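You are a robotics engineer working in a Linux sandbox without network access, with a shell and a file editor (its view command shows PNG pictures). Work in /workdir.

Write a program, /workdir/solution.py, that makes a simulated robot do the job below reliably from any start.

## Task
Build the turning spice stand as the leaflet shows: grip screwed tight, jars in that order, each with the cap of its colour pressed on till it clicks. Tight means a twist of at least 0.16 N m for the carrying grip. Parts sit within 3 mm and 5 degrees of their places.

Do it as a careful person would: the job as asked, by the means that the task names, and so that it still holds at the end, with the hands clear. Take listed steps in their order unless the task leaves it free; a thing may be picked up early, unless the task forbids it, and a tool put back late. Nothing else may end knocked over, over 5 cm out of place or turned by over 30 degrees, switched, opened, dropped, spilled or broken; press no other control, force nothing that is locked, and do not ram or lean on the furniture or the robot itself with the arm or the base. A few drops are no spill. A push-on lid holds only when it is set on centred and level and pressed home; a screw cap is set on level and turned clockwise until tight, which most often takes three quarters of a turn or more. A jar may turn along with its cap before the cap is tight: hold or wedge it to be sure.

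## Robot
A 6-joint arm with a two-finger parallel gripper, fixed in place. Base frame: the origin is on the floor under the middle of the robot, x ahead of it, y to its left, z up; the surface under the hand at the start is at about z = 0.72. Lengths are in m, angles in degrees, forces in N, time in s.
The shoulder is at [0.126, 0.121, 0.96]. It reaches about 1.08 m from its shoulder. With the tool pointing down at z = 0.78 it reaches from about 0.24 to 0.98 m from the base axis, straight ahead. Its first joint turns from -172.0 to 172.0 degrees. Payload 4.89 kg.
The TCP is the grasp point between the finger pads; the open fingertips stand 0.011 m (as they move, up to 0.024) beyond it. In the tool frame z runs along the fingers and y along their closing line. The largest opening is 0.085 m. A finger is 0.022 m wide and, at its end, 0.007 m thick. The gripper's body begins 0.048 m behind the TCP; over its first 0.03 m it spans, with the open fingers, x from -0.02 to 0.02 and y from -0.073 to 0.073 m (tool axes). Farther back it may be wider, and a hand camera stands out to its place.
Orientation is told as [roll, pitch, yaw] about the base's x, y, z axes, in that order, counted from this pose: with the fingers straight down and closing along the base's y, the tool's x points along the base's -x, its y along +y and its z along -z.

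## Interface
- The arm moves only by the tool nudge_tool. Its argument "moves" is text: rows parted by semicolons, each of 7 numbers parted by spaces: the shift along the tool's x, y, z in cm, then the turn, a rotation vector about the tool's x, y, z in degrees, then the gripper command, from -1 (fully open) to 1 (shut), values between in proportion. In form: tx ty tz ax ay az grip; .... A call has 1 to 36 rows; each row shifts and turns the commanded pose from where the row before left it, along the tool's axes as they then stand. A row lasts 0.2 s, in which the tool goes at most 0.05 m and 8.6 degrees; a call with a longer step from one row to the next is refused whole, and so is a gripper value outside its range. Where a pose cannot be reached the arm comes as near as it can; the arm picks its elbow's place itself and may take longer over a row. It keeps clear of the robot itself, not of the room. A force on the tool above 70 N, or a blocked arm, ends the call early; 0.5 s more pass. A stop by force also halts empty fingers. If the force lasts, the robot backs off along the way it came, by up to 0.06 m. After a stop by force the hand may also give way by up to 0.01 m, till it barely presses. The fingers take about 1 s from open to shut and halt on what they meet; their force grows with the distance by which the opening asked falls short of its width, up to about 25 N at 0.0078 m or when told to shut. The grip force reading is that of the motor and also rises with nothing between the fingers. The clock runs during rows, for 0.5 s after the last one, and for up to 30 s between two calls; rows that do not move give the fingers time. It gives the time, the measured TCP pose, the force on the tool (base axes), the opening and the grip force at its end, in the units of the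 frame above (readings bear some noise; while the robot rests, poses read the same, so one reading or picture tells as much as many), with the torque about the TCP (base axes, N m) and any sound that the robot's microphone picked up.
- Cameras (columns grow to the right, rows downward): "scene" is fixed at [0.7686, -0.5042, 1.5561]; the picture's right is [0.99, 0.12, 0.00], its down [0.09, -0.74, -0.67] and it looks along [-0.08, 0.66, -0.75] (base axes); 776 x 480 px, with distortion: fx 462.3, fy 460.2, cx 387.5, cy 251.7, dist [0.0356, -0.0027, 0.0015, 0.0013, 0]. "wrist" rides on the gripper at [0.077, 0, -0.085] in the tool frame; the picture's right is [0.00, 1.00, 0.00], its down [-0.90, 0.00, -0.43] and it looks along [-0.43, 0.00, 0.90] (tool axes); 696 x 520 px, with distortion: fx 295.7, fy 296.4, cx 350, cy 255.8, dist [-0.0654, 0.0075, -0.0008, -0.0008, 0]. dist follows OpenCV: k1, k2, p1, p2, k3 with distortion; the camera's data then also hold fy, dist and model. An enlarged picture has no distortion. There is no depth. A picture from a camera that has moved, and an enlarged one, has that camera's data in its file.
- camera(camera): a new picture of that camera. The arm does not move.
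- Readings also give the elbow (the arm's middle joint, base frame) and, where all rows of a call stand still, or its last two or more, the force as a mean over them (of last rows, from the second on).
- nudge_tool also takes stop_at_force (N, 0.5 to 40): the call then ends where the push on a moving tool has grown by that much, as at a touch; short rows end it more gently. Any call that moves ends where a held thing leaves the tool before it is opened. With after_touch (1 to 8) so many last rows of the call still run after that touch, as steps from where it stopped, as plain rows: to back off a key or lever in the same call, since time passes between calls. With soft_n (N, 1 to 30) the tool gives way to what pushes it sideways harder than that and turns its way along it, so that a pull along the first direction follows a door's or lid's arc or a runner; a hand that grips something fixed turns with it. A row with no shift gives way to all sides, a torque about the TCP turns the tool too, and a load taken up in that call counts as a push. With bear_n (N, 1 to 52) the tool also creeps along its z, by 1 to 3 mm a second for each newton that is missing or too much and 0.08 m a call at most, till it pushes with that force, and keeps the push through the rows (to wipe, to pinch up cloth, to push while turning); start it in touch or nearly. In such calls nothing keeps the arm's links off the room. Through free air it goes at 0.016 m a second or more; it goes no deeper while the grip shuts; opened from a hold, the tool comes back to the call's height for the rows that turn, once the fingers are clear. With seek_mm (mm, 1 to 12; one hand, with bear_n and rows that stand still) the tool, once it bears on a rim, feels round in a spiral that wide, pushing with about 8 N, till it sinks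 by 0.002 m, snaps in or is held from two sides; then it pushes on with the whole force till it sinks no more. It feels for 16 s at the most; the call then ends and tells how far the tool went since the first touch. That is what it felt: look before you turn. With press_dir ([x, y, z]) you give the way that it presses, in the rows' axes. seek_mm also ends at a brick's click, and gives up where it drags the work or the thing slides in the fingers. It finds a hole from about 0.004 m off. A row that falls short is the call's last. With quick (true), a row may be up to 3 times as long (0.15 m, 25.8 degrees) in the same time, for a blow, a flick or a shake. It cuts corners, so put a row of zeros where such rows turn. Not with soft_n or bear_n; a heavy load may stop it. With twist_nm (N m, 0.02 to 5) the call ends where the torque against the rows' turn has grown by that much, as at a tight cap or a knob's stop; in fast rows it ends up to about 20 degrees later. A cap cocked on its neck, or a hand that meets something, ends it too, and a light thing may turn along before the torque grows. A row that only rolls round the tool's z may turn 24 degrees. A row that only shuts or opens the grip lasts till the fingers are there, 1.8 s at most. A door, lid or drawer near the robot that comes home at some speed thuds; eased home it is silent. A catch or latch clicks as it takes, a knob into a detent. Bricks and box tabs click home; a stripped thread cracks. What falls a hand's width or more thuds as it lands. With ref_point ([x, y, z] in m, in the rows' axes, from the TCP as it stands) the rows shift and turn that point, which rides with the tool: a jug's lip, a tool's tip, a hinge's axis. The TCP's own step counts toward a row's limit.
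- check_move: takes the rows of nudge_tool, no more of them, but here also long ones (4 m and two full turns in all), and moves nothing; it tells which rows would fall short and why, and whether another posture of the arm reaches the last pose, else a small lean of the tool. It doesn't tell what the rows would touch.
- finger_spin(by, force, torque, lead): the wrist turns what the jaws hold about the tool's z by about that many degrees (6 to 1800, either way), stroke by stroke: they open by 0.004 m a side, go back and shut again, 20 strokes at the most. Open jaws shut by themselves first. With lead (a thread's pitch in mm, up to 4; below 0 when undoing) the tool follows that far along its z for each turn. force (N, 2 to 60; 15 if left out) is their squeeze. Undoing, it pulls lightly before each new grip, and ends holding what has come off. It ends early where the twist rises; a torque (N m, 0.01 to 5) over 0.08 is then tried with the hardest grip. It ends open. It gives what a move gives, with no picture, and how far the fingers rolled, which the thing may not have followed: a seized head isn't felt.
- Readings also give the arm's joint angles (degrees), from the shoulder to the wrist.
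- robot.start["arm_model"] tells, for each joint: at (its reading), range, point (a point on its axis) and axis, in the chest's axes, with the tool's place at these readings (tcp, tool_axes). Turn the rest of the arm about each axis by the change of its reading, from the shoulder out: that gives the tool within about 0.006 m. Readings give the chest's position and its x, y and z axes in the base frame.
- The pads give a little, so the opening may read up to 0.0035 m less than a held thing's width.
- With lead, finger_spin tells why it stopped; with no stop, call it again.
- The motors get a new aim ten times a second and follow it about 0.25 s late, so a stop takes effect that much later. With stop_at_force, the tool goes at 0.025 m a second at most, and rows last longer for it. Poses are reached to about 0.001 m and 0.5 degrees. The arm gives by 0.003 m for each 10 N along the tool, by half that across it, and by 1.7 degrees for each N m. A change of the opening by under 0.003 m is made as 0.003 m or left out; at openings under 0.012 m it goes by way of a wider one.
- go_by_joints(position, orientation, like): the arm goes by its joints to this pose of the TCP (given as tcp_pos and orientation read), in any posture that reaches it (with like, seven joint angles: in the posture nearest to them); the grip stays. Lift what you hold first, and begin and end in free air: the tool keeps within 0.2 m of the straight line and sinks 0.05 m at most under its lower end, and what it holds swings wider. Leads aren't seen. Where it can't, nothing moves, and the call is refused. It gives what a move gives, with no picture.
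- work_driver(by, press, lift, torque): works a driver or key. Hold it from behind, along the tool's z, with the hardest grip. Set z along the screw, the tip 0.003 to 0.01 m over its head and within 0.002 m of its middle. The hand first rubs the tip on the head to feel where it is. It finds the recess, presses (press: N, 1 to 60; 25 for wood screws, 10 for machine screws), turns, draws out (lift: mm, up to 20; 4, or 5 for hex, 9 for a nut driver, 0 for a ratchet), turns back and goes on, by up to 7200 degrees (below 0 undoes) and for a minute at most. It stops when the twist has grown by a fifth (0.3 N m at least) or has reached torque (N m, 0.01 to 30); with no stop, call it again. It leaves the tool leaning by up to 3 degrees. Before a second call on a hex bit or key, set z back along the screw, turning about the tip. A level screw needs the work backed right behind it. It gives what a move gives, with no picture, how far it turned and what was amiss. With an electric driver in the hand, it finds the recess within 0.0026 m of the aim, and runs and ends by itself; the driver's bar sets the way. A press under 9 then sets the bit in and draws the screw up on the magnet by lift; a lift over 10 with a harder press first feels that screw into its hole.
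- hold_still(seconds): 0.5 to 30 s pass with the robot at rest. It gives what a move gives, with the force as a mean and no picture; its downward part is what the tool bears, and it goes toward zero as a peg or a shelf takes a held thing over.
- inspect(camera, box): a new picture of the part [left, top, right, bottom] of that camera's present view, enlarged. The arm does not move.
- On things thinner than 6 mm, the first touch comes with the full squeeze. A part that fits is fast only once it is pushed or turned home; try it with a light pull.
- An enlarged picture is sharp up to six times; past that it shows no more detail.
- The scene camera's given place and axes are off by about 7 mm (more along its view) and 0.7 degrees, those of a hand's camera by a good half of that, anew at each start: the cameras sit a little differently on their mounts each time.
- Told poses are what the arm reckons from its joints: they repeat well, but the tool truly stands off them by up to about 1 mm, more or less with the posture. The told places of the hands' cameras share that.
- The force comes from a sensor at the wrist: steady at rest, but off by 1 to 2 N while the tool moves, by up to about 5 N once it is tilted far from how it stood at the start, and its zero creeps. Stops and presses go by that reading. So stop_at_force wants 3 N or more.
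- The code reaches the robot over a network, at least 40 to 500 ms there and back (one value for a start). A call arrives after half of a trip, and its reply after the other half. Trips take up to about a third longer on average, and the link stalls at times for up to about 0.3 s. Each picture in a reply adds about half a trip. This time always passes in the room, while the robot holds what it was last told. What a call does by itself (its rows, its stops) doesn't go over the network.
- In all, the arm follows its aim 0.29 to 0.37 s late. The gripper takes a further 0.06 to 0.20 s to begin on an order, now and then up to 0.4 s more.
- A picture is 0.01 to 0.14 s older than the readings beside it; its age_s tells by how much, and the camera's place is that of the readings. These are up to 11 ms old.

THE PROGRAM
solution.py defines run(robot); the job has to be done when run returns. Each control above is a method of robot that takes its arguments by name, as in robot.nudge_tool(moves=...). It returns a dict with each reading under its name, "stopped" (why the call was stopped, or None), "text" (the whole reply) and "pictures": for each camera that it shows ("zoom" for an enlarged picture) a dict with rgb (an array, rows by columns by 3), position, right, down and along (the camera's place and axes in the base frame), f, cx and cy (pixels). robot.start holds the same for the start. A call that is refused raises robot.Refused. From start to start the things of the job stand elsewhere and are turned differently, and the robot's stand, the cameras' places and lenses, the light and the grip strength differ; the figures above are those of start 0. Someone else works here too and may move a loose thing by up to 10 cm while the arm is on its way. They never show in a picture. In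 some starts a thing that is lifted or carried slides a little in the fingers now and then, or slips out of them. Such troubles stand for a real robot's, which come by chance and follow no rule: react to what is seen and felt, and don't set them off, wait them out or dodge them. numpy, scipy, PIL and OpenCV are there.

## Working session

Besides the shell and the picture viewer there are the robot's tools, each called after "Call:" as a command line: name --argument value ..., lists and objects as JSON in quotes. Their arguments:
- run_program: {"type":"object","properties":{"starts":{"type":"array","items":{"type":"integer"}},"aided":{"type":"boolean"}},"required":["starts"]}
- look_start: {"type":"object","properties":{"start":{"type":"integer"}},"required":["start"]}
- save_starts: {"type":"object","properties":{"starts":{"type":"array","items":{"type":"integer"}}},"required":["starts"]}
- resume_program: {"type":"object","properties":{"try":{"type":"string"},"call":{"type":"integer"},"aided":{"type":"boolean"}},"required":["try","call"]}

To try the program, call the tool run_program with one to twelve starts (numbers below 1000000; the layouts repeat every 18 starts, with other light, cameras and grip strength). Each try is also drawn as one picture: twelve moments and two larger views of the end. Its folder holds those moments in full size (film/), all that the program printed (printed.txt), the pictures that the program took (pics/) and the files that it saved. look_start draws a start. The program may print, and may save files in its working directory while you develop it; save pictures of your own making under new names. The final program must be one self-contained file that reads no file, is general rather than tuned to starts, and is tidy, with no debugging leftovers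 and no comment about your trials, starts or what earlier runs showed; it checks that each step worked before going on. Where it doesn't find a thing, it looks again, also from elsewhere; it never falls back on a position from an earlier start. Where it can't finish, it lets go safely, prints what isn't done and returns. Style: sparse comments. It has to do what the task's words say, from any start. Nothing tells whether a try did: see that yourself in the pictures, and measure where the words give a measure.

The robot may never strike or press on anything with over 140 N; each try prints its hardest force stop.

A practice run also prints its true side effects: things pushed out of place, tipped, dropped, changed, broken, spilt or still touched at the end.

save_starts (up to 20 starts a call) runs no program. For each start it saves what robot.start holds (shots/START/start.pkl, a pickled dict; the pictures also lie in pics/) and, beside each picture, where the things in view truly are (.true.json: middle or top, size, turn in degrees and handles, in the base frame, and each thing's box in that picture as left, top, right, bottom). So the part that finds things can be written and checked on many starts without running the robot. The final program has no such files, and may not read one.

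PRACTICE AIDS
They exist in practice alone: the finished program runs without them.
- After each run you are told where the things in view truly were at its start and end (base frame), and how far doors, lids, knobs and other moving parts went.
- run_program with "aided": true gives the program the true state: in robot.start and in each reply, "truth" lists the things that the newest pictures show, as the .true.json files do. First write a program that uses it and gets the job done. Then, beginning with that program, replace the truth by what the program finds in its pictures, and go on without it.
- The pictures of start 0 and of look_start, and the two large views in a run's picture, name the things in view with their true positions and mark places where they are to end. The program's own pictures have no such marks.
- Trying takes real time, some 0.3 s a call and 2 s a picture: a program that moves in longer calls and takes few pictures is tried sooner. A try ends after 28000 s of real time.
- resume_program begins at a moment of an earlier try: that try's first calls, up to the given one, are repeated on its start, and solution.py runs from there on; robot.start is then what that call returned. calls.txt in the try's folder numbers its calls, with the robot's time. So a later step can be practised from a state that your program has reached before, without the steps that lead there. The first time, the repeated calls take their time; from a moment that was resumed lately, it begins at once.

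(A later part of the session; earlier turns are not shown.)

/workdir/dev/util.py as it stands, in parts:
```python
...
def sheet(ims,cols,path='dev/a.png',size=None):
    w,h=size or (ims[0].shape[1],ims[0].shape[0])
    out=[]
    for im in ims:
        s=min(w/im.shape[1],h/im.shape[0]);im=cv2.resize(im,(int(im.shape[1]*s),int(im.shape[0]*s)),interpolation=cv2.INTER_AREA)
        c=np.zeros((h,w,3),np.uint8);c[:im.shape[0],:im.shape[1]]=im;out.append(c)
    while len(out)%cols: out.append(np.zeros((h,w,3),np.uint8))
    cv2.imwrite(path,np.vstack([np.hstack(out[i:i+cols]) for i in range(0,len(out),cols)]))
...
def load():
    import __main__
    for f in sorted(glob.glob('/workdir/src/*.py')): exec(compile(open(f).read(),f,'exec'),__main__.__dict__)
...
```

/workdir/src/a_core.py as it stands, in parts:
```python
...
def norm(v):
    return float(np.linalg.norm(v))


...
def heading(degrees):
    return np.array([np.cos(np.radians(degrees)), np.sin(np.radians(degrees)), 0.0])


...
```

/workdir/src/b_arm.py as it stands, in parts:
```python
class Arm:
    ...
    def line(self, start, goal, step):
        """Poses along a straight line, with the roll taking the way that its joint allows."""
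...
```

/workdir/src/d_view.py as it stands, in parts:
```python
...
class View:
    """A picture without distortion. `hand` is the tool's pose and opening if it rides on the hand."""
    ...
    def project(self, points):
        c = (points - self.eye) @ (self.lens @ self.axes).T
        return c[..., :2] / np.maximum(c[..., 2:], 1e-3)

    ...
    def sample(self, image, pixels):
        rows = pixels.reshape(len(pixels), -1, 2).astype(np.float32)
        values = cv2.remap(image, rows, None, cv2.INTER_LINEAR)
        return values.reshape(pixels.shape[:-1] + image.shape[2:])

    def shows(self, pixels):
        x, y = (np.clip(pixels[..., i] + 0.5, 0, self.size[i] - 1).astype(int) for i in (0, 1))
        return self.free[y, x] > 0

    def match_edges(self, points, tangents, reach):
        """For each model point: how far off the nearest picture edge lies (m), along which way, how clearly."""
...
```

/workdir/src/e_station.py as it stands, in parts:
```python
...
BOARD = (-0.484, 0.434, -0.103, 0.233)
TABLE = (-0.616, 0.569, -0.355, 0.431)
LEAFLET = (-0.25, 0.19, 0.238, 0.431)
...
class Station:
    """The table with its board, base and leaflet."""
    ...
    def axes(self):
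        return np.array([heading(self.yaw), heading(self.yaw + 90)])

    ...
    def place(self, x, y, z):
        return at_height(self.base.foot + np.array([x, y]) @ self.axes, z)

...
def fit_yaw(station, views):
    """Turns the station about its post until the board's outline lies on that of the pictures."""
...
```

```bash
cd /workdir && cat src/e_station.py src/f_motion.py dev/e3.py dev/util.py dev/build.sh
```

```text
# ---------------------------------------------------------------- the work place

TABLE_Z, BOARD_Z = 0.720, 0.728
# Outlines as (x from, x to, y from, y to), measured from the post: x along the board, y towards the leaflet.
BOARD = (-0.484, 0.434, -0.103, 0.233)
TABLE = (-0.616, 0.569, -0.355, 0.431)
LEAFLET = (-0.25, 0.19, 0.238, 0.431)
LEAFLET_LEAN, LEAFLET_TOP = 0.36, 1.02
WALLS = (-0.64, 0.45)
PEGS = ((-0.040, 0.160), (0.045, 0.160), (-0.255, 0.173))
PEG = Shape([(12, 0), (12, 12), (4.5, 12.01), (4.5, 20)], [(12, 12)], hull=[(12, 0, 12), (4.5, 0, 20)])


def outside(xy, outline):
    """Signed distance to a rectangle."""
    x = np.maximum(outline[0] - xy[..., 0], xy[..., 0] - outline[1])
    y = np.maximum(outline[2] - xy[..., 1], xy[..., 1] - outline[3])
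    return corner_distance(x, y)


def corner_distance(a, b):
    return np.hypot(np.maximum(a, 0), np.maximum(b, 0)) + np.minimum(np.maximum(a, b), 0)


def distance_to(thing, points):
    rel = points - thing.foot
    h = rel @ thing.axis
    r = np.sqrt(np.maximum((rel * rel).sum(axis=-1) - h * h, 0))
    return np.min([corner_distance(r - radius, np.maximum(low - h, h - high))
                   for radius, low, high in thing.shape.hull], axis=0)


class Station:
    """The table with its board, base and leaflet."""

    def __init__(self, post, yaw):
        self.base = Thing("base", BASE, foot=at_height(post, BOARD_Z))
        self.yaw = yaw

    @property
    def axes(self):
        return np.array([heading(self.yaw), heading(self.yaw + 90)])

    def local(self, points):
        return (points - self.base.foot) @ self.axes.T

    def place(self, x, y, z):
        return at_height(self.base.foot + np.array([x, y]) @ self.axes, z)

    def floor(self, points):
        return np.where(outside(self.local(points), BOARD) < 0, BOARD_Z, TABLE_Z)

    def pegs(self):
        return [Thing("peg", PEG, foot=self.place(*xy, BOARD_Z)) for xy in PEGS]

    def leaflet_distance(self, points):
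        xy, z = self.local(points), points[..., 2]
        front = (LEAFLET[2] + LEAFLET_LEAN * (z - TABLE_Z) - xy[..., 1]) / np.hypot(1, LEAFLET_LEAN)
        beside = np.maximum(LEAFLET[0] - xy[..., 0], xy[..., 0] - LEAFLET[1])
        return corner_distance(corner_distance(front, beside), z - LEAFLET_TOP)

    def distance(self, points, things=()):
        """How far each point is from the furniture and from the given things."""
        xy, z = self.local(points), points[..., 2]
        parts = [z - TABLE_Z, corner_distance(outside(xy, BOARD), z - BOARD_Z), self.leaflet_distance(points),
                 xy[..., 0] - WALLS[0], WALLS[1] - xy[..., 1]]
        low, high = points.reshape(-1, 3).min(axis=0), points.reshape(-1, 3).max(axis=0)
        for thing in (self.base, *self.pegs(), *things):
            near = thing.shape.radius + thing.shape.height / 2 + 0.07
            if (thing.middle > low - near).all() and (thing.middle < high + near).all():
                parts.append(distance_to(thing, points))
        return np.min(parts, axis=0)


def from_above(view, image, centre, half, cell, z):
    """The image laid out on the level z round a centre, and where the view covers that."""
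    steps = np.arange(-round(half / cell), round(half / cell) + 1) * cell
    x, y = np.meshgrid(centre[0] + steps, centre[1] + steps)
    points = np.stack([x, y, np.full_like(x, z)], axis=-1)
    pixels = view.project(points)
    return view.sample(image, pixels), view.shows(pixels), points


def find_station(view, centre, spread, yaws, cell):
    """Matches the pattern of wooden board, dark base and plain table. Returns the station and the match."""
    image = cv2.GaussianBlur(view.image, (0, 0), 1.0)
    warmth = np.clip((image[..., 0] - image[..., 2]) / (image.sum(axis=2) + 60), 0, 0.3)
    half = 0.66
    seen, covered, points = from_above(view, warmth, centre, spread + half, cell, BOARD_Z)
    covered = covered.astype(np.float32)
    seen = seen * covered
    size = round(half / cell)
    grid = np.stack([*np.meshgrid(*[np.arange(-size, size + 1) * cell] * 2), np.zeros([2 * size + 1] * 2)], axis=-1)
    best = (-1.0, None)
    for yaw in yaws:
        xy = Station(np.zeros(3), yaw).local(grid)
        radius = np.hypot(xy[..., 0], xy[..., 1])
        weight = (outside(xy, BOARD) < 0.09) * (xy[..., 1] < BOARD[3]) * np.where(radius < 0.11, 3.0, 1.0)
        wood = (outside(xy, BOARD) < 0) * (radius > BASE.radius) * weight
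        n, w, s, ss, sw = (cv2.matchTemplate(a, b.astype(np.float32), cv2.TM_CCORR) for a, b in (
            (covered, weight), (covered, wood), (seen, weight), (seen * seen, weight), (seen, wood)))
        n = np.maximum(n, 1)
        match = (sw - s * w / n) / np.sqrt(np.maximum((ss - s * s / n) * (w - w * w / n), 1e-3))
        match *= np.minimum(1, n / (0.35 * weight.sum()))
        row, column = np.unravel_index(match.argmax(), match.shape)
        if match[row, column] > best[0]:
            best = float(match[row, column]), Station(points[row + size, column + size], yaw)
    return best[1], best[0]


def fit_yaw(station, views):
    """Turns the station about its post until the board's outline lies on that of the pictures."""
    corners = np.array([(BOARD[i], BOARD[j]) for i, j in ((0, 3), (0, 2), (1, 2), (1, 3))])
    s = np.linspace(0.03, 0.97, 60)[:, None]
    for reach in (0.02, 0.012, 0.006, 0.004):
        moment = weight = 0.0
        for view, (a, b) in itertools.product(views, zip(corners, corners[1:])):
            points = np.array([station.place(*xy, BOARD_Z) for xy in a + s * (b - a)])
            points = points[view.shows(view.project(points))]
            if len(points) > 5:
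                along = np.tile(unit((b - a) @ station.axes), (len(points), 1))
                off, way, clear, seen = view.match_edges(points, along, reach)
                lever = np.cross(points - station.base.foot, way)[:, 2]
                trust = seen * clear / (1 + (off / (0.4 * reach)) ** 2)
                moment, weight = moment + (trust * lever * off).sum(), weight + (trust * lever ** 2).sum()
        station.yaw += np.degrees(moment / max(weight, 0.01))


# ---------------------------------------------------------------- free ways

class Cell:
    """The robot in its station: what is where, what the hand holds, and which ways are free."""

    def __init__(self, robot):
        self.robot, self.arm = robot, Arm(robot)
        self.station = None
        self.mount = np.zeros(6)
        self.wide = View(robot.start["pictures"]["wrist"])
        self.wide_pose = self.arm.p, self.arm.axes
        self.things = []
        self.held = None

    def obstacles(self, *but):
        return [thing for thing in self.things if thing.foot is not None and thing not in but]

    def arm_spheres(self, p, axes):
        found = self.arm.model.solve(p, axes[:, 2])
        if found is None:
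            return None
        elbow, fore, knuckle, wrist = found[2]
        left, link = unit(knuckle - fore), unit(wrist - knuckle)
        runs = [(elbow, fore, 8), (fore - 0.02 * left, knuckle, 4), (knuckle - 0.02 * link, wrist, 4),
                (wrist - 0.02 * axes[:, 2], wrist + 0.04 * axes[:, 2], 3), (elbow, elbow + 0.16 * left, 3)]
        return np.vstack([np.linspace(*run) for run in runs])

    def room(self, poses, points, things):
        """The clearance of the arm and of these points of the hand at each pose."""
        spheres = [self.arm_spheres(*pose) for pose in poses]
        if any(centres is None for centres in spheres):
            return np.full(len(poses), -1.0)
        hand = np.array([p + points @ axes.T for p, axes in poses])
        return np.minimum(self.station.distance(hand, things).min(axis=1),
                          self.station.distance(np.array(spheres), things).min(axis=1) - 0.058)

    def load_points(self):
        points = hand_points(self.arm.width if self.held else self.arm.opening)
        return np.vstack([points, self.held.skin()]) if self.held else points

    def within_reach(self, p, axes):
        """The nearest place to p, towards the robot, that the hand gets to."""
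        for back in np.arange(0, 0.5, 0.02):
            q = p - back * unit(flat(p))
            if self.arm.model.joints(q, axes, margin=5.0) is not None:
                return q
        return p

    def route(self, goal):
        """Corners of a free way from here to the goal, or None."""
        start = self.arm.p, self.arm.axes
        points, things = self.load_points(), self.obstacles()
        hang = max(-(points @ axes[2]).min() for _, axes in (start, goal))
        over_jars = BOARD_Z + JAR.height + 0.016 + hang
        ways = [[goal]] if min(start[0][2], goal[0][2]) > over_jars or norm(goal[0] - start[0]) < 0.03 else []
        for detour, lift in itertools.product((False, True), (0.0, 0.04, 0.08, 0.13, 0.2)):
            raised = [(self.within_reach(at_height(p, max(p[2], over_jars + lift)), axes), axes)
                      for p, axes in (start, goal)]
            if detour:
                front = at_height(self.station.place(0, -0.17, 0), over_jars + lift)
                raised.insert(1, (front, hanging(bearing(front) + 90)))
            ways.append(raised + [goal])
        for way in ways:
            corners = [start]
            for pose in way:
                if norm(pose[0] - corners[-1][0]) > 1e-4 or norm(pose[1] - corners[-1][1]) > 1e-4:
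                    corners.append(pose)
            try:
                poses = [start] + [pose for a, b in zip(corners, corners[1:]) for pose in self.arm.line(a, b, 0.015)]
            except Trouble:
                continue
            room = self.room(poses, points, things)
            places = np.array([p for p, _ in poses])
            needed = [end_room - 0.0015 + 0.1 * np.linalg.norm(places - end, axis=1)
                      for end_room, end in ((room[0], start[0]), (room[-1], goal[0]))]
            if (room > np.minimum(np.min(needed, axis=0), 0.012)).all() and room[-1] > 0:
                return corners[1:]
        return None

    def travel(self, p, axes):
        way = self.route((p, axes))
        if way is None:
            raise Trouble("no free way")
        reply = self.arm.go(*way, pause=1)
        if reply["stopped"] or norm(self.arm.p - p) > 0.01:
            raise Trouble(f"the arm did not get through: {reply['stopped']}")

    def take(self, reply, name):
        self.arm.note(reply)
        return View(reply["pictures"][name], (self.arm.p, self.arm.axes, self.arm.width), self.mount)

    def look(self):
        return self.take(self.robot.camera(camera="wrist"), "wrist")

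    def look_closely(self, point, radius):
        """An enlarged picture of the hand's camera round this point."""
        p, axes = self.wide_pose
        point = p + axes @ (self.arm.axes.T @ (point - self.arm.p) - self.mount[:3])
        half = max(radius * self.wide.scale(point), self.wide.size[1] / 12) * self.wide.size / self.wide.size[1]
        half = np.minimum(half, self.wide.size / 2)
        centre = np.clip(self.wide.project(point), half, self.wide.size - half)
        box = [int(v) for v in (*(centre - half), *(centre + half))]
        return self.take(self.robot.inspect(camera="wrist", box=box), "zoom")

import pickle,time
def run(robot):
    try: run2(robot)
    finally: print(' '*2500)
def run2(robot):
    t0=time.time();c=Cell(robot);arm=c.arm;LOG=[]
    v=View(robot.start['pictures']['scene']);ce=v.eye+v.axes[2]*(BOARD_Z-v.eye[2])/v.axes[2][2]
    st,q=find_station(v,ce,.3,bearing(ce)-90+np.arange(-75,76,2.),.01);c.station=st
    def shot():
        r=robot.camera(camera='wrist')
        if not LOG: print(r.keys())
        LOG.append(dict(pic=r['pictures']['wrist'],p=arm.p,axes=arm.axes,width=arm.width,truth=r.get('truth')));return c.take(r,'wrist')
    front=st.yaw-90
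    c.travel(st.place(0,0,.96),hanging(front));V=[shot()]
    st2,q2=find_station(V[0],st.base.foot,.07,st.yaw+np.arange(-8,9,1.),.005);c.station=st=st2
    print(q,q2,st.yaw,fit([st.base],V,[.008]*4+[.004]*3,lambda t:keep_upright(t)+[keep_at(t,UP,BOARD_Z+.053,.002)]))
    for side,tilt in ((-90,0),(0,-28),(0,22),(80,0)):
        ax=hanging(front+side);ax=turn(ax[:,1]*np.radians(tilt))@ax
        p=st.base.point(.042)-.13*ax[:,2]
        try: c.travel(p,ax);V.append(shot())
        except Trouble as e: print(side,tilt,e)
    print(fit([st.base],V,[.008]*4+[.004]*4+[.002]*3+[.001]*3+[.0005]*3,keep_upright,c.mount),c.mount[:3]*1000,np.degrees(c.mount[3:]),st.base.foot)
    for x,y in ((.33,.1),(.33,-.13),(0,-.13),(-.36,-.13),(-.38,.1)):
        ax=hanging(front);p=c.within_reach(st.place(x,y,.99),ax)
        try: c.travel(p,ax);V.append(shot())
        except Trouble as e: print(x,y,e)
    fit_yaw(st,V);print(st.yaw,time.time()-t0,arm.reply['time'])
    pickle.dump(dict(log=LOG,mount=c.mount,post=st.base.foot,yaw=st.yaw,truth=robot.start.get('truth')),open('log.pkl','wb'))
import pickle,cv2,numpy as np,glob,json
def sheet(ims,cols,path='dev/a.png',size=None):
    w,h=size or (ims[0].shape[1],ims[0].shape[0])
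    out=[]
    for im in ims:
        s=min(w/im.shape[1],h/im.shape[0]);im=cv2.resize(im,(int(im.shape[1]*s),int(im.shape[0]*s)),interpolation=cv2.INTER_AREA)
        c=np.zeros((h,w,3),np.uint8);c[:im.shape[0],:im.shape[1]]=im;out.append(c)
    while len(out)%cols: out.append(np.zeros((h,w,3),np.uint8))
    cv2.imwrite(path,np.vstack([np.hstack(out[i:i+cols]) for i in range(0,len(out),cols)]))
def bgr(p): return p['rgb'][:,:,::-1].copy()
def load():
    import __main__
    for f in sorted(glob.glob('/workdir/src/*.py')): exec(compile(open(f).read(),f,'exec'),__main__.__dict__)
def draw(view,things,zoom=1,crop=None):
    im=np.clip(view.image[:,:,::-1],0,255).astype(np.uint8)
    o=np.zeros(2)
    if crop:
        u=view.project(things[0].middle if crop is True or np.isscalar(crop) else crop[0]);s=crop if np.isscalar(crop) else crop[1]
        h=int(s*view.scale(things[0].middle));o=np.round(u-h)
        im=cv2.warpAffine(im,np.array([[1,0,-o[0]],[0,1,-o[1]]],float),(2*h,2*h));zoom=420/(2*h)
    im=cv2.resize(im,None,fx=zoom,fy=zoom,interpolation=cv2.INTER_CUBIC)
    for t in things:
        P,_=t.edges(view.eye,max(0.0012,5/zoom/view.scale(t.middle)))
        for u in (view.project(P)-o+.5)*zoom-.5:
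            if abs(u).max()<3000: cv2.circle(im,(int(u[0]*16),int(u[1]*16)),10,(255,255,0),-1,cv2.LINE_AA,4)
    return im
def ringfit(thing,views,r,h,reaches=(.0012,.0008,.0005,.0004,.0003,.0003)):
    import __main__ as M
    r/=1000;h/=1000
    for reach in reaches:
        A=[];b=[]
        for v in views:
            fr=np.column_stack([*M.across(thing.axis),thing.axis]);t=np.linspace(0,6.283,90,endpoint=False)
            rad=np.column_stack([np.cos(t),np.sin(t),0*t]);loc=rad*r+[0,0,h]
            s=thing.shape.in_sight(loc+rad*.0006+[0,0,.0003],fr.T@(v.eye-thing.foot))
            if s.sum()<4: continue
            P=thing.foot+loc[s]@fr.T;Tn=np.column_stack([-np.sin(t),np.cos(t),0*t])[s]@fr.T
            off,way,clear,seen=v.match_edges(P,Tn,reach)
            w=seen*clear/(1+(off/(.35*reach))**2)
            A.append(np.column_stack([(way*(rad[s]@fr.T)).sum(1),way@thing.axis])*w[:,None]);b.append(off*w)
        d=np.linalg.lstsq(np.vstack(A+[np.eye(2)*.3]),np.concatenate(b+[[0,0]]),rcond=None)[0];r+=d[0];h+=d[1]
    return float(round(r*1000,2)),float(round(h*1000,2))
def side(thing,v,R,h0,h1,ppm):
    import __main__ as M
    u=M.unit(np.cross(thing.axis,v.eye-thing.foot))
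    a,b=np.meshgrid(np.arange(-R,R,1/ppm),np.arange(h1,h0,-1/ppm))
    im=v.sample(v.image,v.project(thing.foot+(a[...,None]*u+b[...,None]*thing.axis)/1000))[:,:,::-1].clip(0,255).astype(np.uint8).copy()
    for h in range(0,h1,10):
        y=int((h1-h)*ppm);cv2.line(im,(0,y),(im.shape[1],y),(255,255,255),1);cv2.putText(im,str(h),(0,y-2),0,.4,(0,255,255))
    for r in range(-R//5*5,R,5):
        x=int((r+R)*ppm);cv2.line(im,(x,0),(x,im.shape[0]),(255,255,0) if r%10==0 else (120,120,0),1)
    return im
#!/bin/bash
# usage: build.sh [experiment file]
cd /workdir; cat src/*.py $@ > solution.py; python3 -c "import ast;ast.parse(open('solution.py').read())"
```

```bash
cd /workdir && cat dev/e2.py | head -130; ls runs/006_start0 runs/006_start0/pics; cat runs/006_start0/pics/*001*json | head -60; python3 -c "
import json;d=json.load(open('shots/0/pics/000_scene.true.json'));print(type(d));print(json.dumps(d)[:2500])"
```

```text
import pickle,time
LOG=[]
def run(robot):
    try: run2(robot)
    finally:
        pickle.dump(LOG,open('log.pkl','wb'));print(' '*2500)
def run2(robot):
    arm=Arm(robot);t0=time.time()
    TR=robot.start['truth']
    ex,ey=heading(-45),heading(45)
    m=np.array([-4.95e-3,-1.93e-3,0,*np.radians([.11,.18,-.41])])
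    def P(*a): print(round(time.time()-t0),*a,flush=True)
    def brief(r): return ' | '.join(l for l in r['text'].split('\n') if not l.startswith(('chest','elbow','joint','orient')))
    def look(X,r,tag=''):
        if not LOG:
            pic=robot.camera(camera='wrist')['pictures']['wrist'];LOG.append(dict(tag='first',pic=pic,p=arm.p,axes=arm.axes,width=arm.width))
        l=LOG[0];v=View(l['pic'],(l['p'],l['axes'],0),m)
        Xl=l['p']+l['axes']@arm.axes.T@(X-arm.p);u=v.project(Xl);h=max(r*v.scale(Xl),44)
        rep=robot.inspect(camera='wrist',box=[int(max(0,u[0]-h*1.33)),int(max(0,u[1]-h)),int(min(696,u[0]+h*1.33)),int(min(520,u[1]+h))])
        pic=rep['pictures']['zoom'];LOG.append(dict(tag=tag,pic=pic,p=arm.p,axes=arm.axes,width=arm.width,truth=rep.get('truth')))
        return View(pic,(arm.p,arm.axes,arm.width),m)
    def truth(name): return [(t['centre'],t['tilt'],t['yaw']) for t in LOG[-1]['truth'] if t['name']==name]
    def settle(p,axes,n=2):
        out=[]
        for i in range(n):
            arm.go((p,axes),pause=1);out.append((((arm.p-p)*1000).round(1).tolist(),round(norm(cv2.Rodrigues(arm.axes.T@axes)[0])*57.3,2)))
        P('  settle',out)
    def travel(p,axes,z=.93):
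        arm.go((at_height(arm.p,max(z,arm.p[2])),arm.axes),(at_height(p,max(z,p[2])),axes),(p,axes),pause=1)
    def get(name,shape,i=0):
        t=[t for t in TR if t['name']==name][i]
        return Thing(name,shape,foot=np.array(t['centre'])-UP*shape.height/2)
    RS=[.003,.003,.002,.001,.001,.0005,.0005]
    def pick(t,tip,w,side=225):
        ax=hanging(side);arm.opening=w+.016
        travel(t.point(t.shape.height+.055),ax)
        z=t.middle[2];v=look(t.middle,.035,'pre '+t.name)
        c=[np.array(x[0]) for x in truth(t.name)]
        if len(c)==1 and norm(c[0]-t.middle)>.006:
            P('moved',c);t.foot=c[0]-UP*t.shape.height/2;return pick(t,tip,w,side)
        q=fit([t],[v],RS,lambda t:keep_upright(t)+[keep_at(t,UP,z,.0003)])
        p=t.point(tip+finger_reach(w))
        arm.go((p+.02*UP,ax));settle(p,ax)
        arm.opening=0;r=arm.send([],1);P('grasp',t.name,q,arm.width)
        loc=t.moved(arm.axes.T@(t.foot-arm.p),arm.axes.T@t.axis)
        arm.go((p+.03*UP,ax),step=.01);P('lifted',arm.width,arm.force)
        return loc
    def inhand(loc):
        t=loc.moved(arm.p+arm.axes@loc.foot,arm.axes@loc.axis);y=arm.axes[:,1]
        q=fit([t],[look(t.middle,.035,'held '+t.name)],RS)
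        new=t.moved(arm.axes.T@(t.foot-arm.p),arm.axes.T@t.axis)
        P('  inhand',q.round(2),(loc.foot*1000).round(2),(new.foot*1000).round(2),new.axis.round(3))
        return new
    post=np.array([0.5736,0.2347,0.728])
    def thread(loc,z,w):
        ax=hanging(225);travel(at_height(post,.842)-ax@loc.foot,ax)
        loc=inhand(loc);loc.foot[1]=0
        settle(at_height(post,.838)-ax@loc.foot,ax)
        r=arm.go((at_height(post,z)-ax@loc.foot,ax),step=.005,stop_at_force=6);P('down',(arm.p+arm.axes@loc.foot).round(4),brief(r))
        arm.opening=w+.012;r=arm.send([],3)
        arm.go((at_height(arm.p,.89),ax));look(at_height(post,.77),.06,'after');P(truth(loc.name))
    def err(p,ax): return ((arm.p-p)*1000).round(1).tolist(),np.degrees(cv2.Rodrigues(ax.T@arm.axes)[0]).ravel().round(2).tolist()
    p=at_height(post,.9);ax=hanging(225);arm.go((p,ax),pause=1);P('acc',err(p,ax))
    for i in range(3): arm.send([],2);P('still',err(p,ax))
    prev=p
    for d in ([0,0,.03],[0,0,0],[.0003,0,0],[.0006,0,0],[.0009,0,0],[.0009,.0005,0],[.05,.05,0],[0,0,0],[0,0,-.02],[0,0,-.021]):
        arm.p,arm.axes=prev,ax;prev=p+d;arm.go((prev,ax),pause=1,step=.01);P('tracked',d,err(prev,ax))
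    thread(pick(get('bearing washer',WASHER,0),-.003,.05),.77,.05)
    thread(pick(get('ball ring',BALL_RING),-.001,.05),.77,.05)
    thread(pick(get('bearing washer',WASHER,1),-.0015,.05),.77,.05)
    thread(pick(get('turntable',TURNTABLE),.015,.03),.75,.03)
    thread(pick(get('brass collar',COLLAR),.003,.026),.79,.026)
    g=Thing('carrying grip',GRIP,foot=np.array([0.44498,0.57915,0.7436]),axis=unit([-0.688,-0.725,0.0287]));g.foot=g.foot-g.axis*.039
    ax=tool_axes(-UP*1.2-g.axis,-UP);c=g.point(.055);p=c-ax[:,2]*(finger_reach(.029)-.007)
    ax=swing(UP,UP)@ax if False else tool_axes(-UP-g.axis@turn(UP*.2),UP);p=c-ax[:,2]*(finger_reach(.029)-.007);P(arm.model.joints(p,ax))
    arm.opening=.045;travel(p-.05*ax[:,2],ax);arm.go((p,ax),step=.01);arm.opening=0;P('grasp grip',brief(arm.send([],1)))
    loc=g.moved(arm.axes.T@(g.foot-arm.p),arm.axes.T@g.axis)
    arm.go((p+.1*UP,ax));loc=inhand(loc)
    spot=at_height(post-.25*ex+.0*ey,.728)
    ax2=swing(arm.axes@loc.axis,UP)@arm.axes
    ax2=turn(UP*np.radians(wrap(60-bearing(ax2[:,2]))))@ax2
    P(ax2.round(2),arm.model.joints(spot-ax2@loc.foot,ax2))
    travel(spot+.02*UP-ax2@loc.foot,ax2,.88);loc=inhand(loc)
    r=arm.go((spot-.003*UP-ax2@loc.foot,ax2),step=.003,stop_at_force=4);P('stand',(arm.p+arm.axes@loc.foot).round(4),brief(r))
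    arm.opening=.05;arm.send([],3);arm.go((arm.p-.06*arm.axes[:,2],arm.axes))
    g=g.moved(spot,UP)
    loc=pick(g,.040,.029);P(truth(g.name))
    ax=hanging(225);travel(at_height(post,.842)-ax@loc.foot,ax,.96)
    loc=inhand(loc);loc.foot[1]=0
    settle(at_height(post,.838)-ax@loc.foot,ax)
    r=arm.go((at_height(post,.812)-ax@loc.foot,ax),step=.003,stop_at_force=5);P('down',(arm.p+arm.axes@loc.foot).round(4),brief(r))
    for i in range(2):
        r=arm.note(robot.finger_spin(by=1800,force=20,torque=.25,lead=1.25));P('spin',(arm.p+arm.axes@loc.foot).round(4),brief(r))
        look(at_height(post,.85),.06,'spun');P(truth(g.name))
    arm.opening=.06;arm.go((at_height(arm.p,.97),arm.axes));look(at_height(post,.77),.12,'table');P(truth('turntable'))
    yaw=truth('turntable')[0][2];v=look(at_height(post,.77),.12,'table')
    def pockets(v,z):
        best=max((sum(fit([Thing('p',POCKET,foot=at_height(post,z)+PITCH*heading(a+k*360/7))],[v],[.0005])[0] for k in range(7)),a) for a in np.arange(0,51.5,1));return best
    for k,(jar,cap) in enumerate((('chilli jar','red jar cap'),('salt jar','white jar cap'))):
        arm.go((at_height(post,.97),hanging(225)));v=look(at_height(post,.77),.12,'table');b=pockets(v,truth('turntable')[0][0][2]-.012);P('pockets',b,truth('turntable'))
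        a=b[1]+(3+k)*360/7;ax=hanging(a);zd=truth('turntable')[0][0][2]-.012
        loc=pick(get(jar,JAR),.025,.042);goal=at_height(post,zd)+PITCH*heading(a)
        travel(goal+.03*UP-ax@loc.foot,ax,1.0);loc=inhand(loc);loc.foot[1]=0
        settle(goal+.013*UP-ax@loc.foot,ax,1)
        r=arm.go((goal-.004*UP-ax@loc.foot,ax),step=.003,stop_at_force=5);P('down',(arm.p+arm.axes@loc.foot-goal).round(4),brief(r))
        arm.opening=.05;arm.send([],2);arm.go((arm.p+.07*UP,ax),step=.02)
        j=Thing(jar,JAR,foot=goal.copy());P(fit([j],[look(j.point(.05),.04,'jar')],RS,keep_upright),j.foot-goal,truth(jar),truth('turntable'))
        loc=pick(get(cap,CAP),.003,.042)
        travel(j.point(.11)-ax@loc.foot,ax,.96);look(j.point(.09),.06,'capview');loc=inhand(loc);loc.foot[1]=0
        settle(j.point(.064)-ax@loc.foot,ax,1)
        for F in (5,10,10,15):
            r=arm.go((j.point(.040)-ax@loc.foot,ax),step=.001,stop_at_force=F) if k==0 else arm.send([],5,bear_n=F*2)
            P('press',F,(arm.p+arm.axes@loc.foot-j.foot).round(4),brief(r))
        arm.opening=.05;arm.send([],2);arm.go((arm.p+.06*UP,ax),step=.02);look(j.point(.05),.04,'capped');P(truth(cap),truth(jar),truth('turntable'))
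        arm.go((at_height(arm.p,.97),ax))
    pickle.dump(LOG,open('log.pkl','wb'))
runs/006_start0:
calls.txt
film
film.png
pics
printed.txt
solution.py

runs/006_start0/pics:
000_scene.json
000_scene.png
000_wrist.json
000_wrist.png
002_wrist.json
002_wrist.png
005_wrist.json
005_wrist.png
007_wrist.json
007_wrist.png
010_wrist.json
010_wrist.png
013_wrist.json
013_wrist.png
015_wrist.json
015_wrist.png
018_wrist.json
018_wrist.png
020_wrist.json
020_wrist.png
023_wrist.json
023_wrist.png
025_wrist.json
025_wrist.png
<class 'dict'>
{"time_s": 0.0, "things": [{"name": "bearing washer", "centre": [0.694, 0.34, 0.742], "size": [0.05, 0.05, 0.004], "yaw": -45.0, "tilt": 0, "foot_top_z": [0.74, 0.744], "box": [391, 208, 411, 222]}, {"name": "ball ring", "centre": [0.754, 0.28, 0.743], "size": [0.05, 0.05, 0.006], "yaw": -45.0, "tilt": 0, "foot_top_z": [0.74, 0.746], "box": [413, 226, 433, 242]}, {"name": "bearing washer", "centre": [0.55, 0.501, 0.742], "size": [0.05, 0.05, 0.004], "yaw": -45.0, "tilt": 0, "foot_top_z": [0.74, 0.744], "box": [347, 164, 364, 177]}, {"name": "turntable", "centre": [0.354, 0.407, 0.748], "size": [0.202, 0.197, 0.04], "yaw": 85.0, "tilt": 0, "foot_top_z": [0.728, 0.768], "handles": [[0.354, 0.407, 0.762]], "box": [239, 162, 316, 216]}, {"name": "brass collar", "centre": [0.476, 0.559, 0.736], "size": [0.026, 0.026, 0.016], "yaw": -25.0, "tilt": 0, "foot_top_z": [0.728, 0.744], "box": [329, 153, 338, 162]}, {"name": "salt jar", "centre": [0.924, 0.022, 0.758], "size": [0.042, 0.042, 0.06], "yaw": -31.0, "tilt": 0, "foot_top_z": [0.728, 0.788], "box": [486, 313, 512, 345]}, {"name": "pepper jar", "centre": [1.054, 0.132, 0.75], "size": [0.042, 0.042, 0.06], "yaw": 103.0, "tilt": 69, "foot_top_z": [0.712, 0.788], "box": [540, 279, 575, 310]}, {"name":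 "chilli jar", "centre": [0.822, 0.106, 0.758], "size": [0.042, 0.042, 0.06], "yaw": -45.0, "tilt": 0, "foot_top_z": [0.728, 0.788], "box": [438, 275, 460, 305]}, {"name": "curry jar", "centre": [0.809, 0.245, 0.758], "size": [0.042, 0.042, 0.06], "yaw": 124.0, "tilt": 0, "foot_top_z": [0.728, 0.788], "box": [435, 228, 455, 256]}, {"name": "thyme jar", "centre": [0.87, 0.188, 0.758], "size": [0.042, 0.042, 0.06], "yaw": 157.0, "tilt": 0, "foot_top_z": [0.728, 0.788], "box": [461, 249, 483, 278]}, {"name": "ginger jar", "centre": [1.037, -0.01, 0.754], "size": [0.042, 0.042, 0.06], "yaw": 104.0, "tilt": 14, "foot_top_z": [0.718, 0.79], "box": [541, 336, 575, 365]}, {"name": "toothpick jar", "centre": [0.865, 0.065, 0.758], "size": [0.042, 0.042, 0.06], "yaw": -57.0, "tilt": 0, "foot_top_z": [0.728, 0.788], "box": [457, 293, 481, 324]}, {"name": "carrying grip", "centre": [0.583, 0.603, 0.735], "size": [0.03, 0.03, 0.078], "yaw": 68.0, "tilt": 86, "foot_top_z": [0.712, 0.757], "box": [360, 143, 383, 159]}, {"name": "white jar cap", "centre": [0.695, -0.123, 0.728], "size": [0.042, 0.042, 0.016], "yaw": 12.0, "tilt": 0, "foot_top_z": [0.72, 0.736], "box": [364, 377, 386, 401]}, {"name": "black jar cap", "centre": [0.45cat: 'runs/006_start0/pics/*001*json': No such file or directory
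```

View /workdir/start0/pics/000_scene.png

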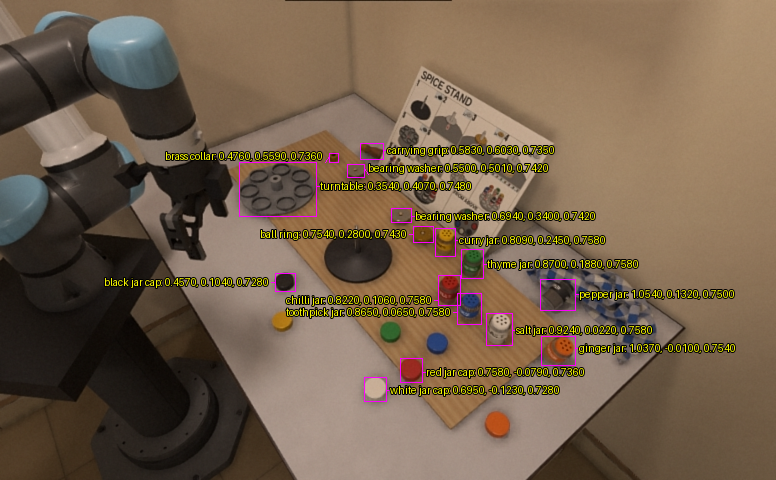

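```bash
cd /workdir && cat runs/006_start0/pics/015_wrist.json; cat >> dev/util.py <<'E'

CAL={0:([1.74,-1.47,-4.77],[.14,-.12,-.26]),2:([-2.12,-1.79,-.77],[.08,-.12,-.51]),3:([.47,.99,-2.89],[.11,-.08,.19]),4:([3.77,2.98,-9.99],[-.02,-.23,.22]),5:([.36,.80,2.53],[-.11,.44,-.19]),9:([2.44,.08,-.15],[.22,-.04,-.33]),10:([-1.74,-1.27,4.56],[.26,-.18,.17]),13:([-4.91,1.90,5.81],[-.39,-.07,-.45]),16:([-.02,-2.40,-.66],[-.31,-.60,-.20])}
POST={0:(.6080,.1986),2:(.4671,.2692),3:(.6793,.1997),4:(.5727,.2335),5:(.5381,.2686),9:(.6440,.1626),10:(.6784,.3400),13:(.6453,.3024),16:(.6444,.2329)}
def readpic(f):
    d=json.load(open(f[:-4]+'.json'));d=dict(d);d['rgb']=cv2.imread(f)[:,:,::-1].copy();return d
def survey(s,run='006'):
    import __main__ as M
    st=pickle.load(open(f'/workdir/shots/{s}/start.pkl','rb'))
    w=st['pictures']['wrist'];A0=M.Rotation.from_euler('xyz',st['orientation'],degrees=True).as_matrix()@M.FINGERS_DOWN
    C0=np.array([w['right'],w['down'],w['along']]);R=C0@A0;t=A0.T@(np.array(w['position'])-st['tcp_pos'])
    m=np.array([*np.array(CAL[s][0])/1000,*np.radians(CAL[s][1])]);V=[]
    for f in sorted(glob.glob(f'/workdir/runs/{run}_start{s}/pics/*_wrist.png'))[1:]:
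        p=readpic(f);C=np.array([p['right'],p['down'],p['along']]);A=C.T@R
        V.append(M.View(p,(np.array(p['position'])-A@t,A,.085),m))
    return V,M.Station(POST[s],-45.),st
def truth(s): return json.load(open(f'/workdir/shots/{s}/pics/000_scene.true.json'))['things']
E
cat > dev/t1.py <<'E'
from util import *;load()
V,st,_=survey(0)
sheet([np.clip(v.image[:,:,::-1],0,255).astype(np.uint8) for v in [V[0]]+V[5:]],3,size=(640,480))
E
python3 dev/t1.py
```

```text
{"position": [0.8548, -0.0184, 1.0757], "right": [-0.691, 0.7228, -0.0003], "down": [0.6528, 0.6243, 0.429], "along": [0.3104, 0.2963, -0.9033], "f": 295.7, "cx": 350.0, "cy": 255.8, "fy": 296.4, "dist": [-0.0654, 0.0075, -0.0008, -0.0008, 0], "model": "radial", "age_s": 0.055}
```

View /workdir/dev/a.png

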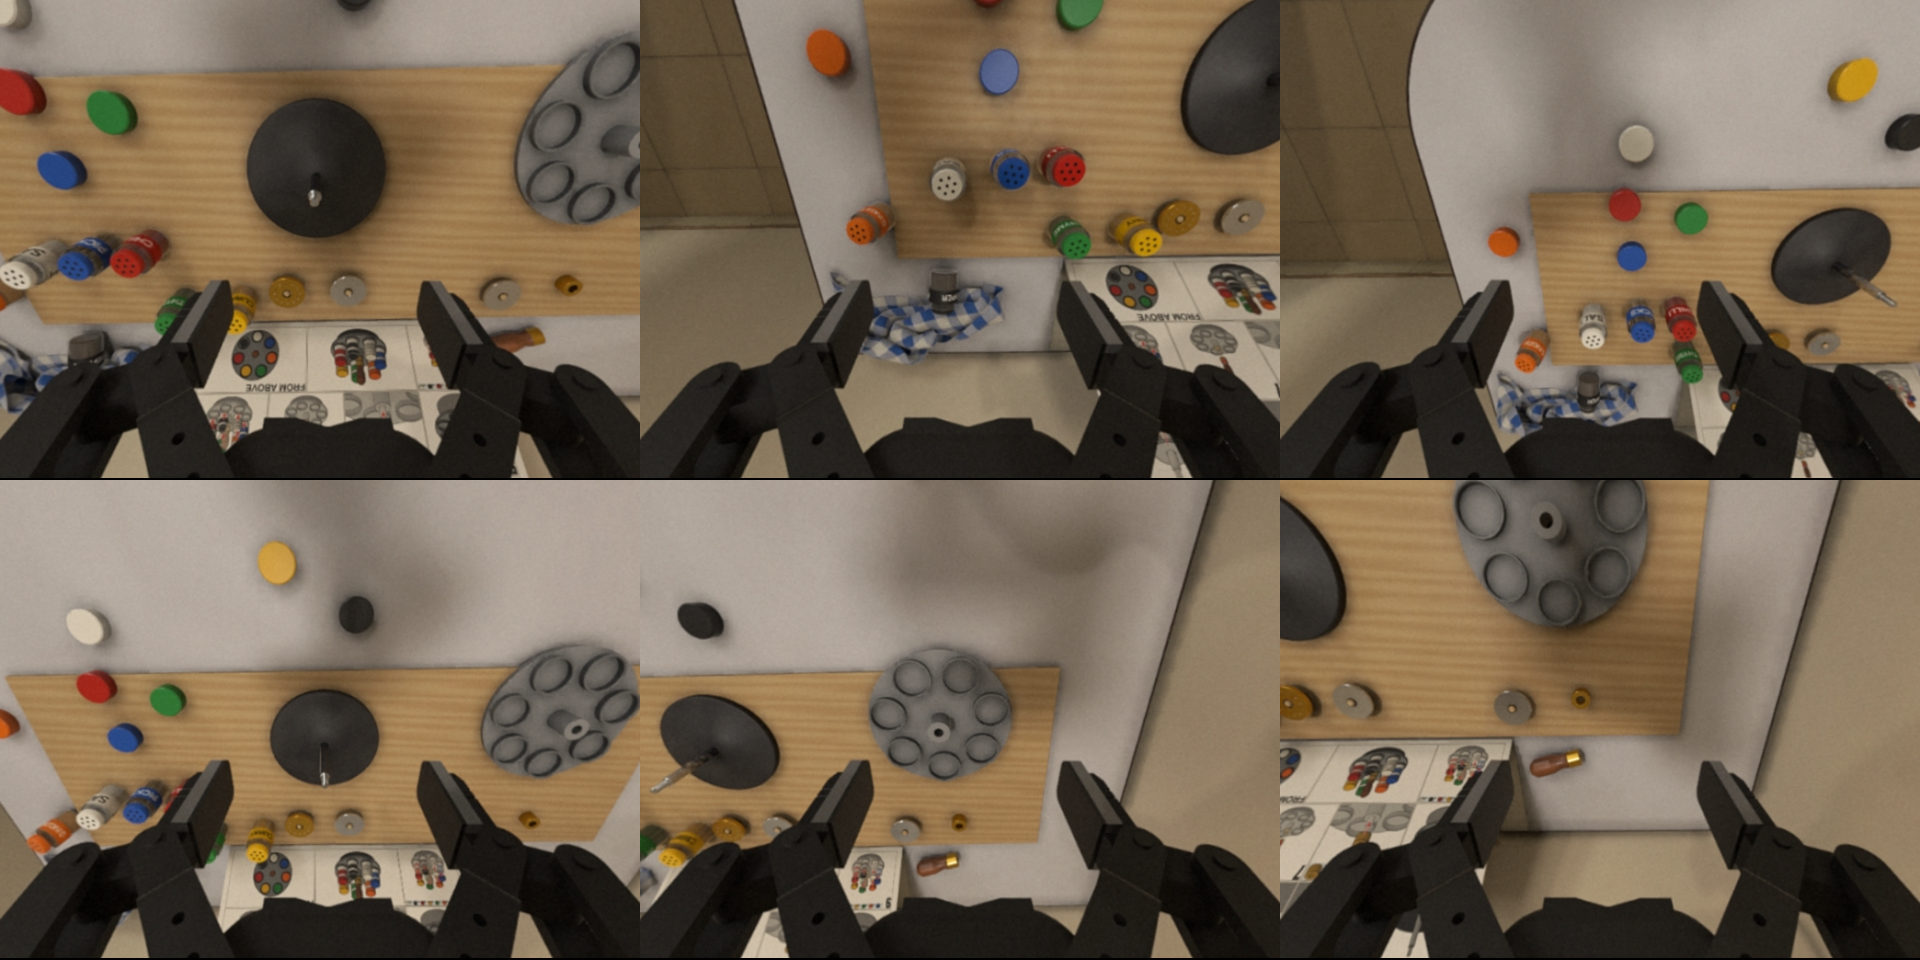

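```bash
cd /workdir && cat > dev/t2.py <<'E'
from util import *;load()
import sys
def ortho(V,st,z,x0=-.72,x1=.68,y0=-.5,y1=.5,c=.001):
    x,y=np.meshgrid(np.arange(x0,x1,c),np.arange(y1,y0,-c))
    P=st.base.foot+x[...,None]*heading(st.yaw)+y[...,None]*heading(st.yaw+90);P[...,2]=z
    best=np.zeros(x.shape);out=np.zeros(x.shape+(3,))
    for v in V:
        px=v.project(P);w=v.shows(px)*(v.eye[2]-z)**3/np.linalg.norm(P-v.eye,axis=2)**4
        im=v.sample(v.image,px);m=w>best;out[m]=im[m];best[m]=w[m]
    out=out[:,:,::-1].clip(0,255).astype(np.uint8).copy()
    for gx in np.arange(-.7,.7,.1):
        u=int(round((gx-x0)/c));cv2.line(out,(u,0),(u,12),(0,255,255));cv2.putText(out,f'{gx:.1f}',(u-12,24),0,.4,(0,255,255))
    for gy in np.arange(-.5,.5,.1):
        u=int(round((y1-gy)/c));cv2.line(out,(0,u),(12,u),(0,255,255));cv2.putText(out,f'{gy:.1f}',(14,u+4),0,.4,(0,255,255))
    def R(o,col): cv2.rectangle(out,(int((o[0]-x0)/c),int((y1-o[3])/c)),(int((o[1]-x0)/c),int((y1-o[2])/c)),col)
    R(BOARD,(255,0,255));R(TABLE,(0,255,0));R(LEAFLET,(255,0,0))
    return out
s=int(sys.argv[1]);V,st,_=survey(s);fit_yaw(st,V);print(st.yaw)
cv2.imwrite('dev/a.png',ortho([V[0]]+V[5:],st,.724))
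E
python3 dev/t2.py 4
```

```text
-44.7349505249144
```

View /workdir/dev/a.png

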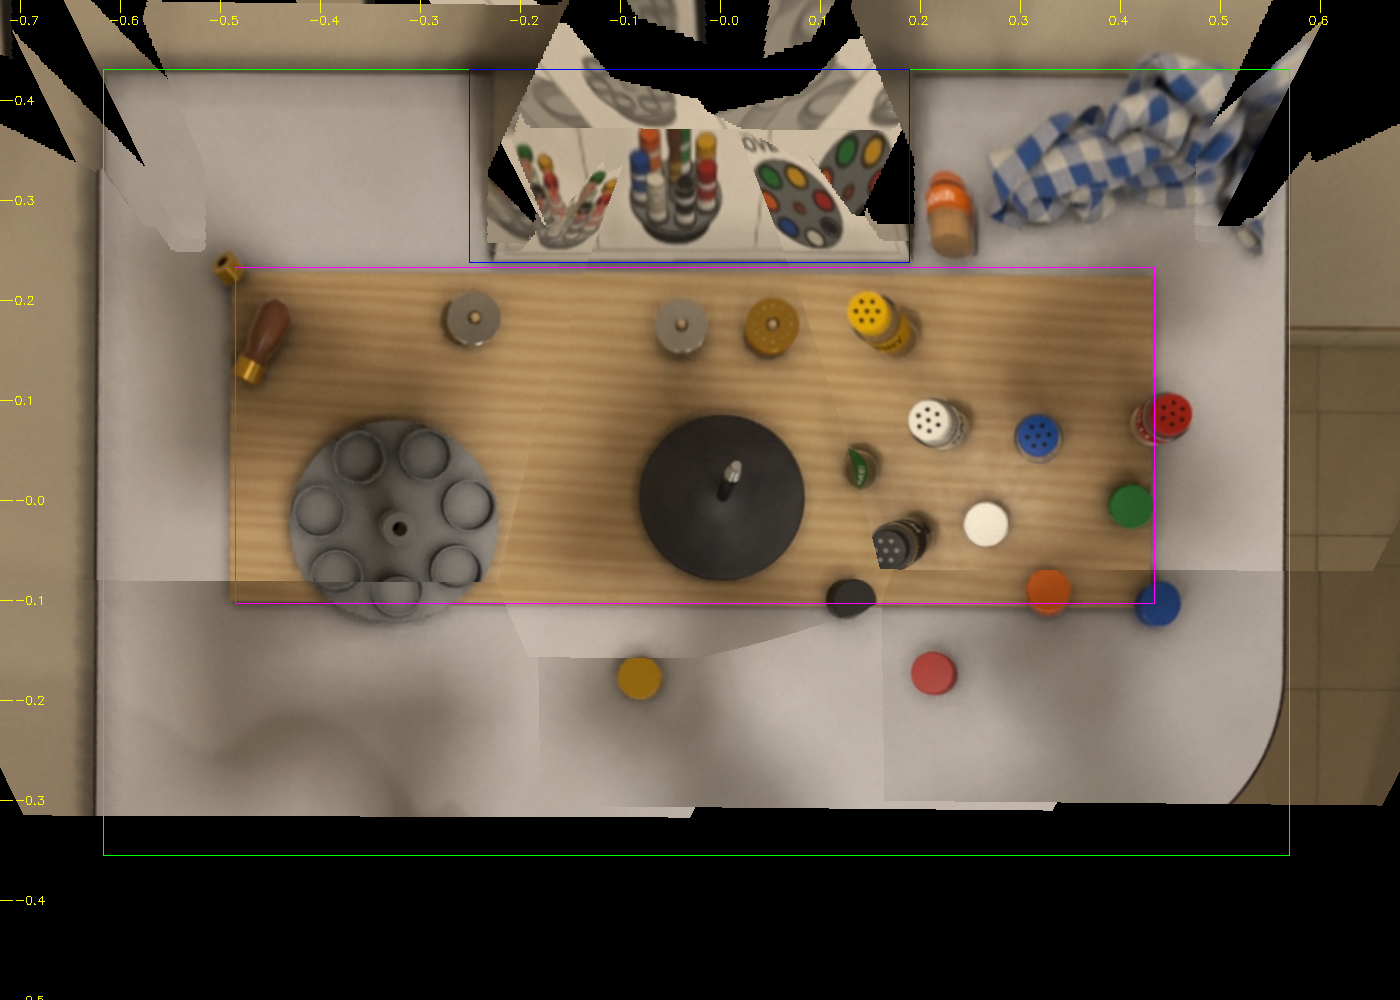

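```bash
cd /workdir && cat > dev/t3.py <<'E'
from util import *;load()
def edge(V,st,fixed,val,lo,hi,z):
    for reach in (.012,.008,.005,.003,.002):
        s=np.linspace(lo,hi,80);P=np.array([st.place(*((val,a) if fixed==0 else (a,val)),z) for a in s])
        n=st.axes[fixed];A=[];b=[]
        for v in V:
            k=v.shows(v.project(P))
            if k.sum()<6: continue
            off,way,clear,seen=v.match_edges(P[k],np.tile(st.axes[1-fixed],(k.sum(),1)),reach)
            w=seen*clear/(1+(off/(.4*reach))**2);A.append(np.column_stack([way@n,(way@n)*(s[k]-s.mean())])*w[:,None]);b.append(off*w)
        d=np.linalg.lstsq(np.vstack(A),np.concatenate(b),rcond=None)[0];val+=d[0]
    return round(val,4),round(np.degrees(d[1]),2)
for s in CAL:
    V,st,_=survey(s);V=[V[0]]+V[5:]
    print(s,[tuple(map(float,e)) for e in (edge(V,st,0,-.484,-.08,.2,.728),edge(V,st,0,.434,-.08,.2,.728),edge(V,st,1,-.103,-.45,.4,.728),edge(V,st,1,.233,.2,.42,.728),edge(V,st,1,.233,-.47,-.25,.728),edge(V,st,0,-.62,-.25,.3,.72),edge(V,st,0,.565,-.15,.3,.72),edge(V,st,1,.428,-.6,-.25,.72))])
    best=[]
    for y0 in np.arange(.225,.255,.002):
      for lean in np.arange(15,50,1.):
        x,u=np.meshgrid(np.arange(-.21,.17,.003),np.arange(.01,.16,.003))
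        P=st.base.foot+x[...,None]*st.axes[0]+(y0+u*np.sin(np.radians(lean)))[...,None]*st.axes[1];P[...,2]=.72+u*np.cos(np.radians(lean))
        I=[];W=[]
        for v in V:
            px=v.project(P);W.append(v.shows(px));g=v.maps.setdefault('g',None)
            if g is None: a=v.image.sum(2);g=v.maps['g']=cv2.GaussianBlur(a,(0,0),1.5)/cv2.GaussianBlur(a,(0,0),12)-1
            I.append(v.sample(g,px))
        sc=sum((I[i]*I[j]*W[i]*W[j]).sum() for i in range(6) for j in range(i))
        best.append((round(float(sc),1),round(float(y0),3),float(lean)))
    print('   ',sorted(best)[-3:])
E
python3 dev/t3.py
```

```text
0 [(-0.4891, -0.09), (0.4299, -0.02), (-0.1047, 0.0), (0.2248, -0.08), (0.2247, -0.07), (-0.6253, -0.02), (0.5661, 0.01), (0.4276, 0.04)]
    [(529.8, 0.229, 29.0), (531.9, 0.227, 30.0), (532.9, 0.229, 28.0)]
2 [(-0.4893, 0.05), (0.4291, -0.06), (-0.1048, -0.0), (0.2288, -0.03), (0.2316, 0.1), (-0.625, -0.08), (0.5652, -0.14), (0.4274, 0.35)]
    [(556.0, 0.229, 28.0), (563.8, 0.227, 29.0), (563.8, 0.227, 30.0)]
3 [(-0.49, -0.17), (0.4297, 0.01), (-0.1047, -0.0), (0.2243, -0.03), (0.2309, -0.01), (-0.6257, 0.01), (0.5651, -0.04), (0.4281, -0.02)]
    [(455.3, 0.229, 29.0), (457.2, 0.227, 30.0), (457.4, 0.229, 28.0)]
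4 [(-0.489, 0.06), (0.4307, 0.06), (-0.1048, -0.02), (0.2245, -0.1), (0.2251, -0.07), (-0.6253, 0.06), (0.5664, 0.1), (0.4291, -0.12)]
    [(341.8, 0.235, 31.0), (343.2, 0.235, 29.0), (350.3, 0.235, 30.0)]
5 [(-0.4892, -0.13), (0.4295, -0.03), (-0.1051, 0.02), (0.2321, 0.11), (0.2333, -0.01), (-0.6257, -0.09), (0.5657, -0.03), (0.4281, 0.24)]
    [(683.9, 0.227, 29.0), (685.1, 0.229, 28.0), (691.8, 0.227, 30.0)]
9 [(-0.4894, -0.06), (0.4292, -0.09), (-0.1051, 0.01), (0.2326, -0.04), (0.2334, 0.04), (-0.6245, -0.01), (0.564, -0.12), (0.4269, 0.35)]
    [(680.3, 0.229, 28.0), (682.2, 0.229, 29.0), (684.4, 0.227, 30.0)]
10 [(-0.489, -0.19), (0.4297, 0.12), (-0.1047, -0.01), (0.2303, 0.12), (0.2253, -0.11), (-0.6253, -0.04), (0.5655, 0.06), (0.4285, -0.04)]
    [(708.3, 0.229, 29.0), (708.7, 0.227, 30.0), (715.2, 0.229, 28.0)]
13 [(-0.4892, -0.09), (0.429, -0.04), (-0.1054, -0.0), (0.2337, 0.03), (0.2255, 0.21), (-0.6257, -0.1), (0.5649, -0.07), (0.4288, 0.17)]
    [(607.7, 0.229, 29.0), (609.7, 0.229, 28.0), (610.3, 0.227, 30.0)]
16 [(-0.4891, 0.02), (0.4287, -0.04), (-0.1051, 0.02), (0.2338, -0.15), (0.2331, -0.15), (-0.6249, -0.1), (0.5651, -0.09), (0.4272, 0.47)]
    [(481.8, 0.235, 27.0), (484.4, 0.233, 30.0), (487.8, 0.233, 29.0)]
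```

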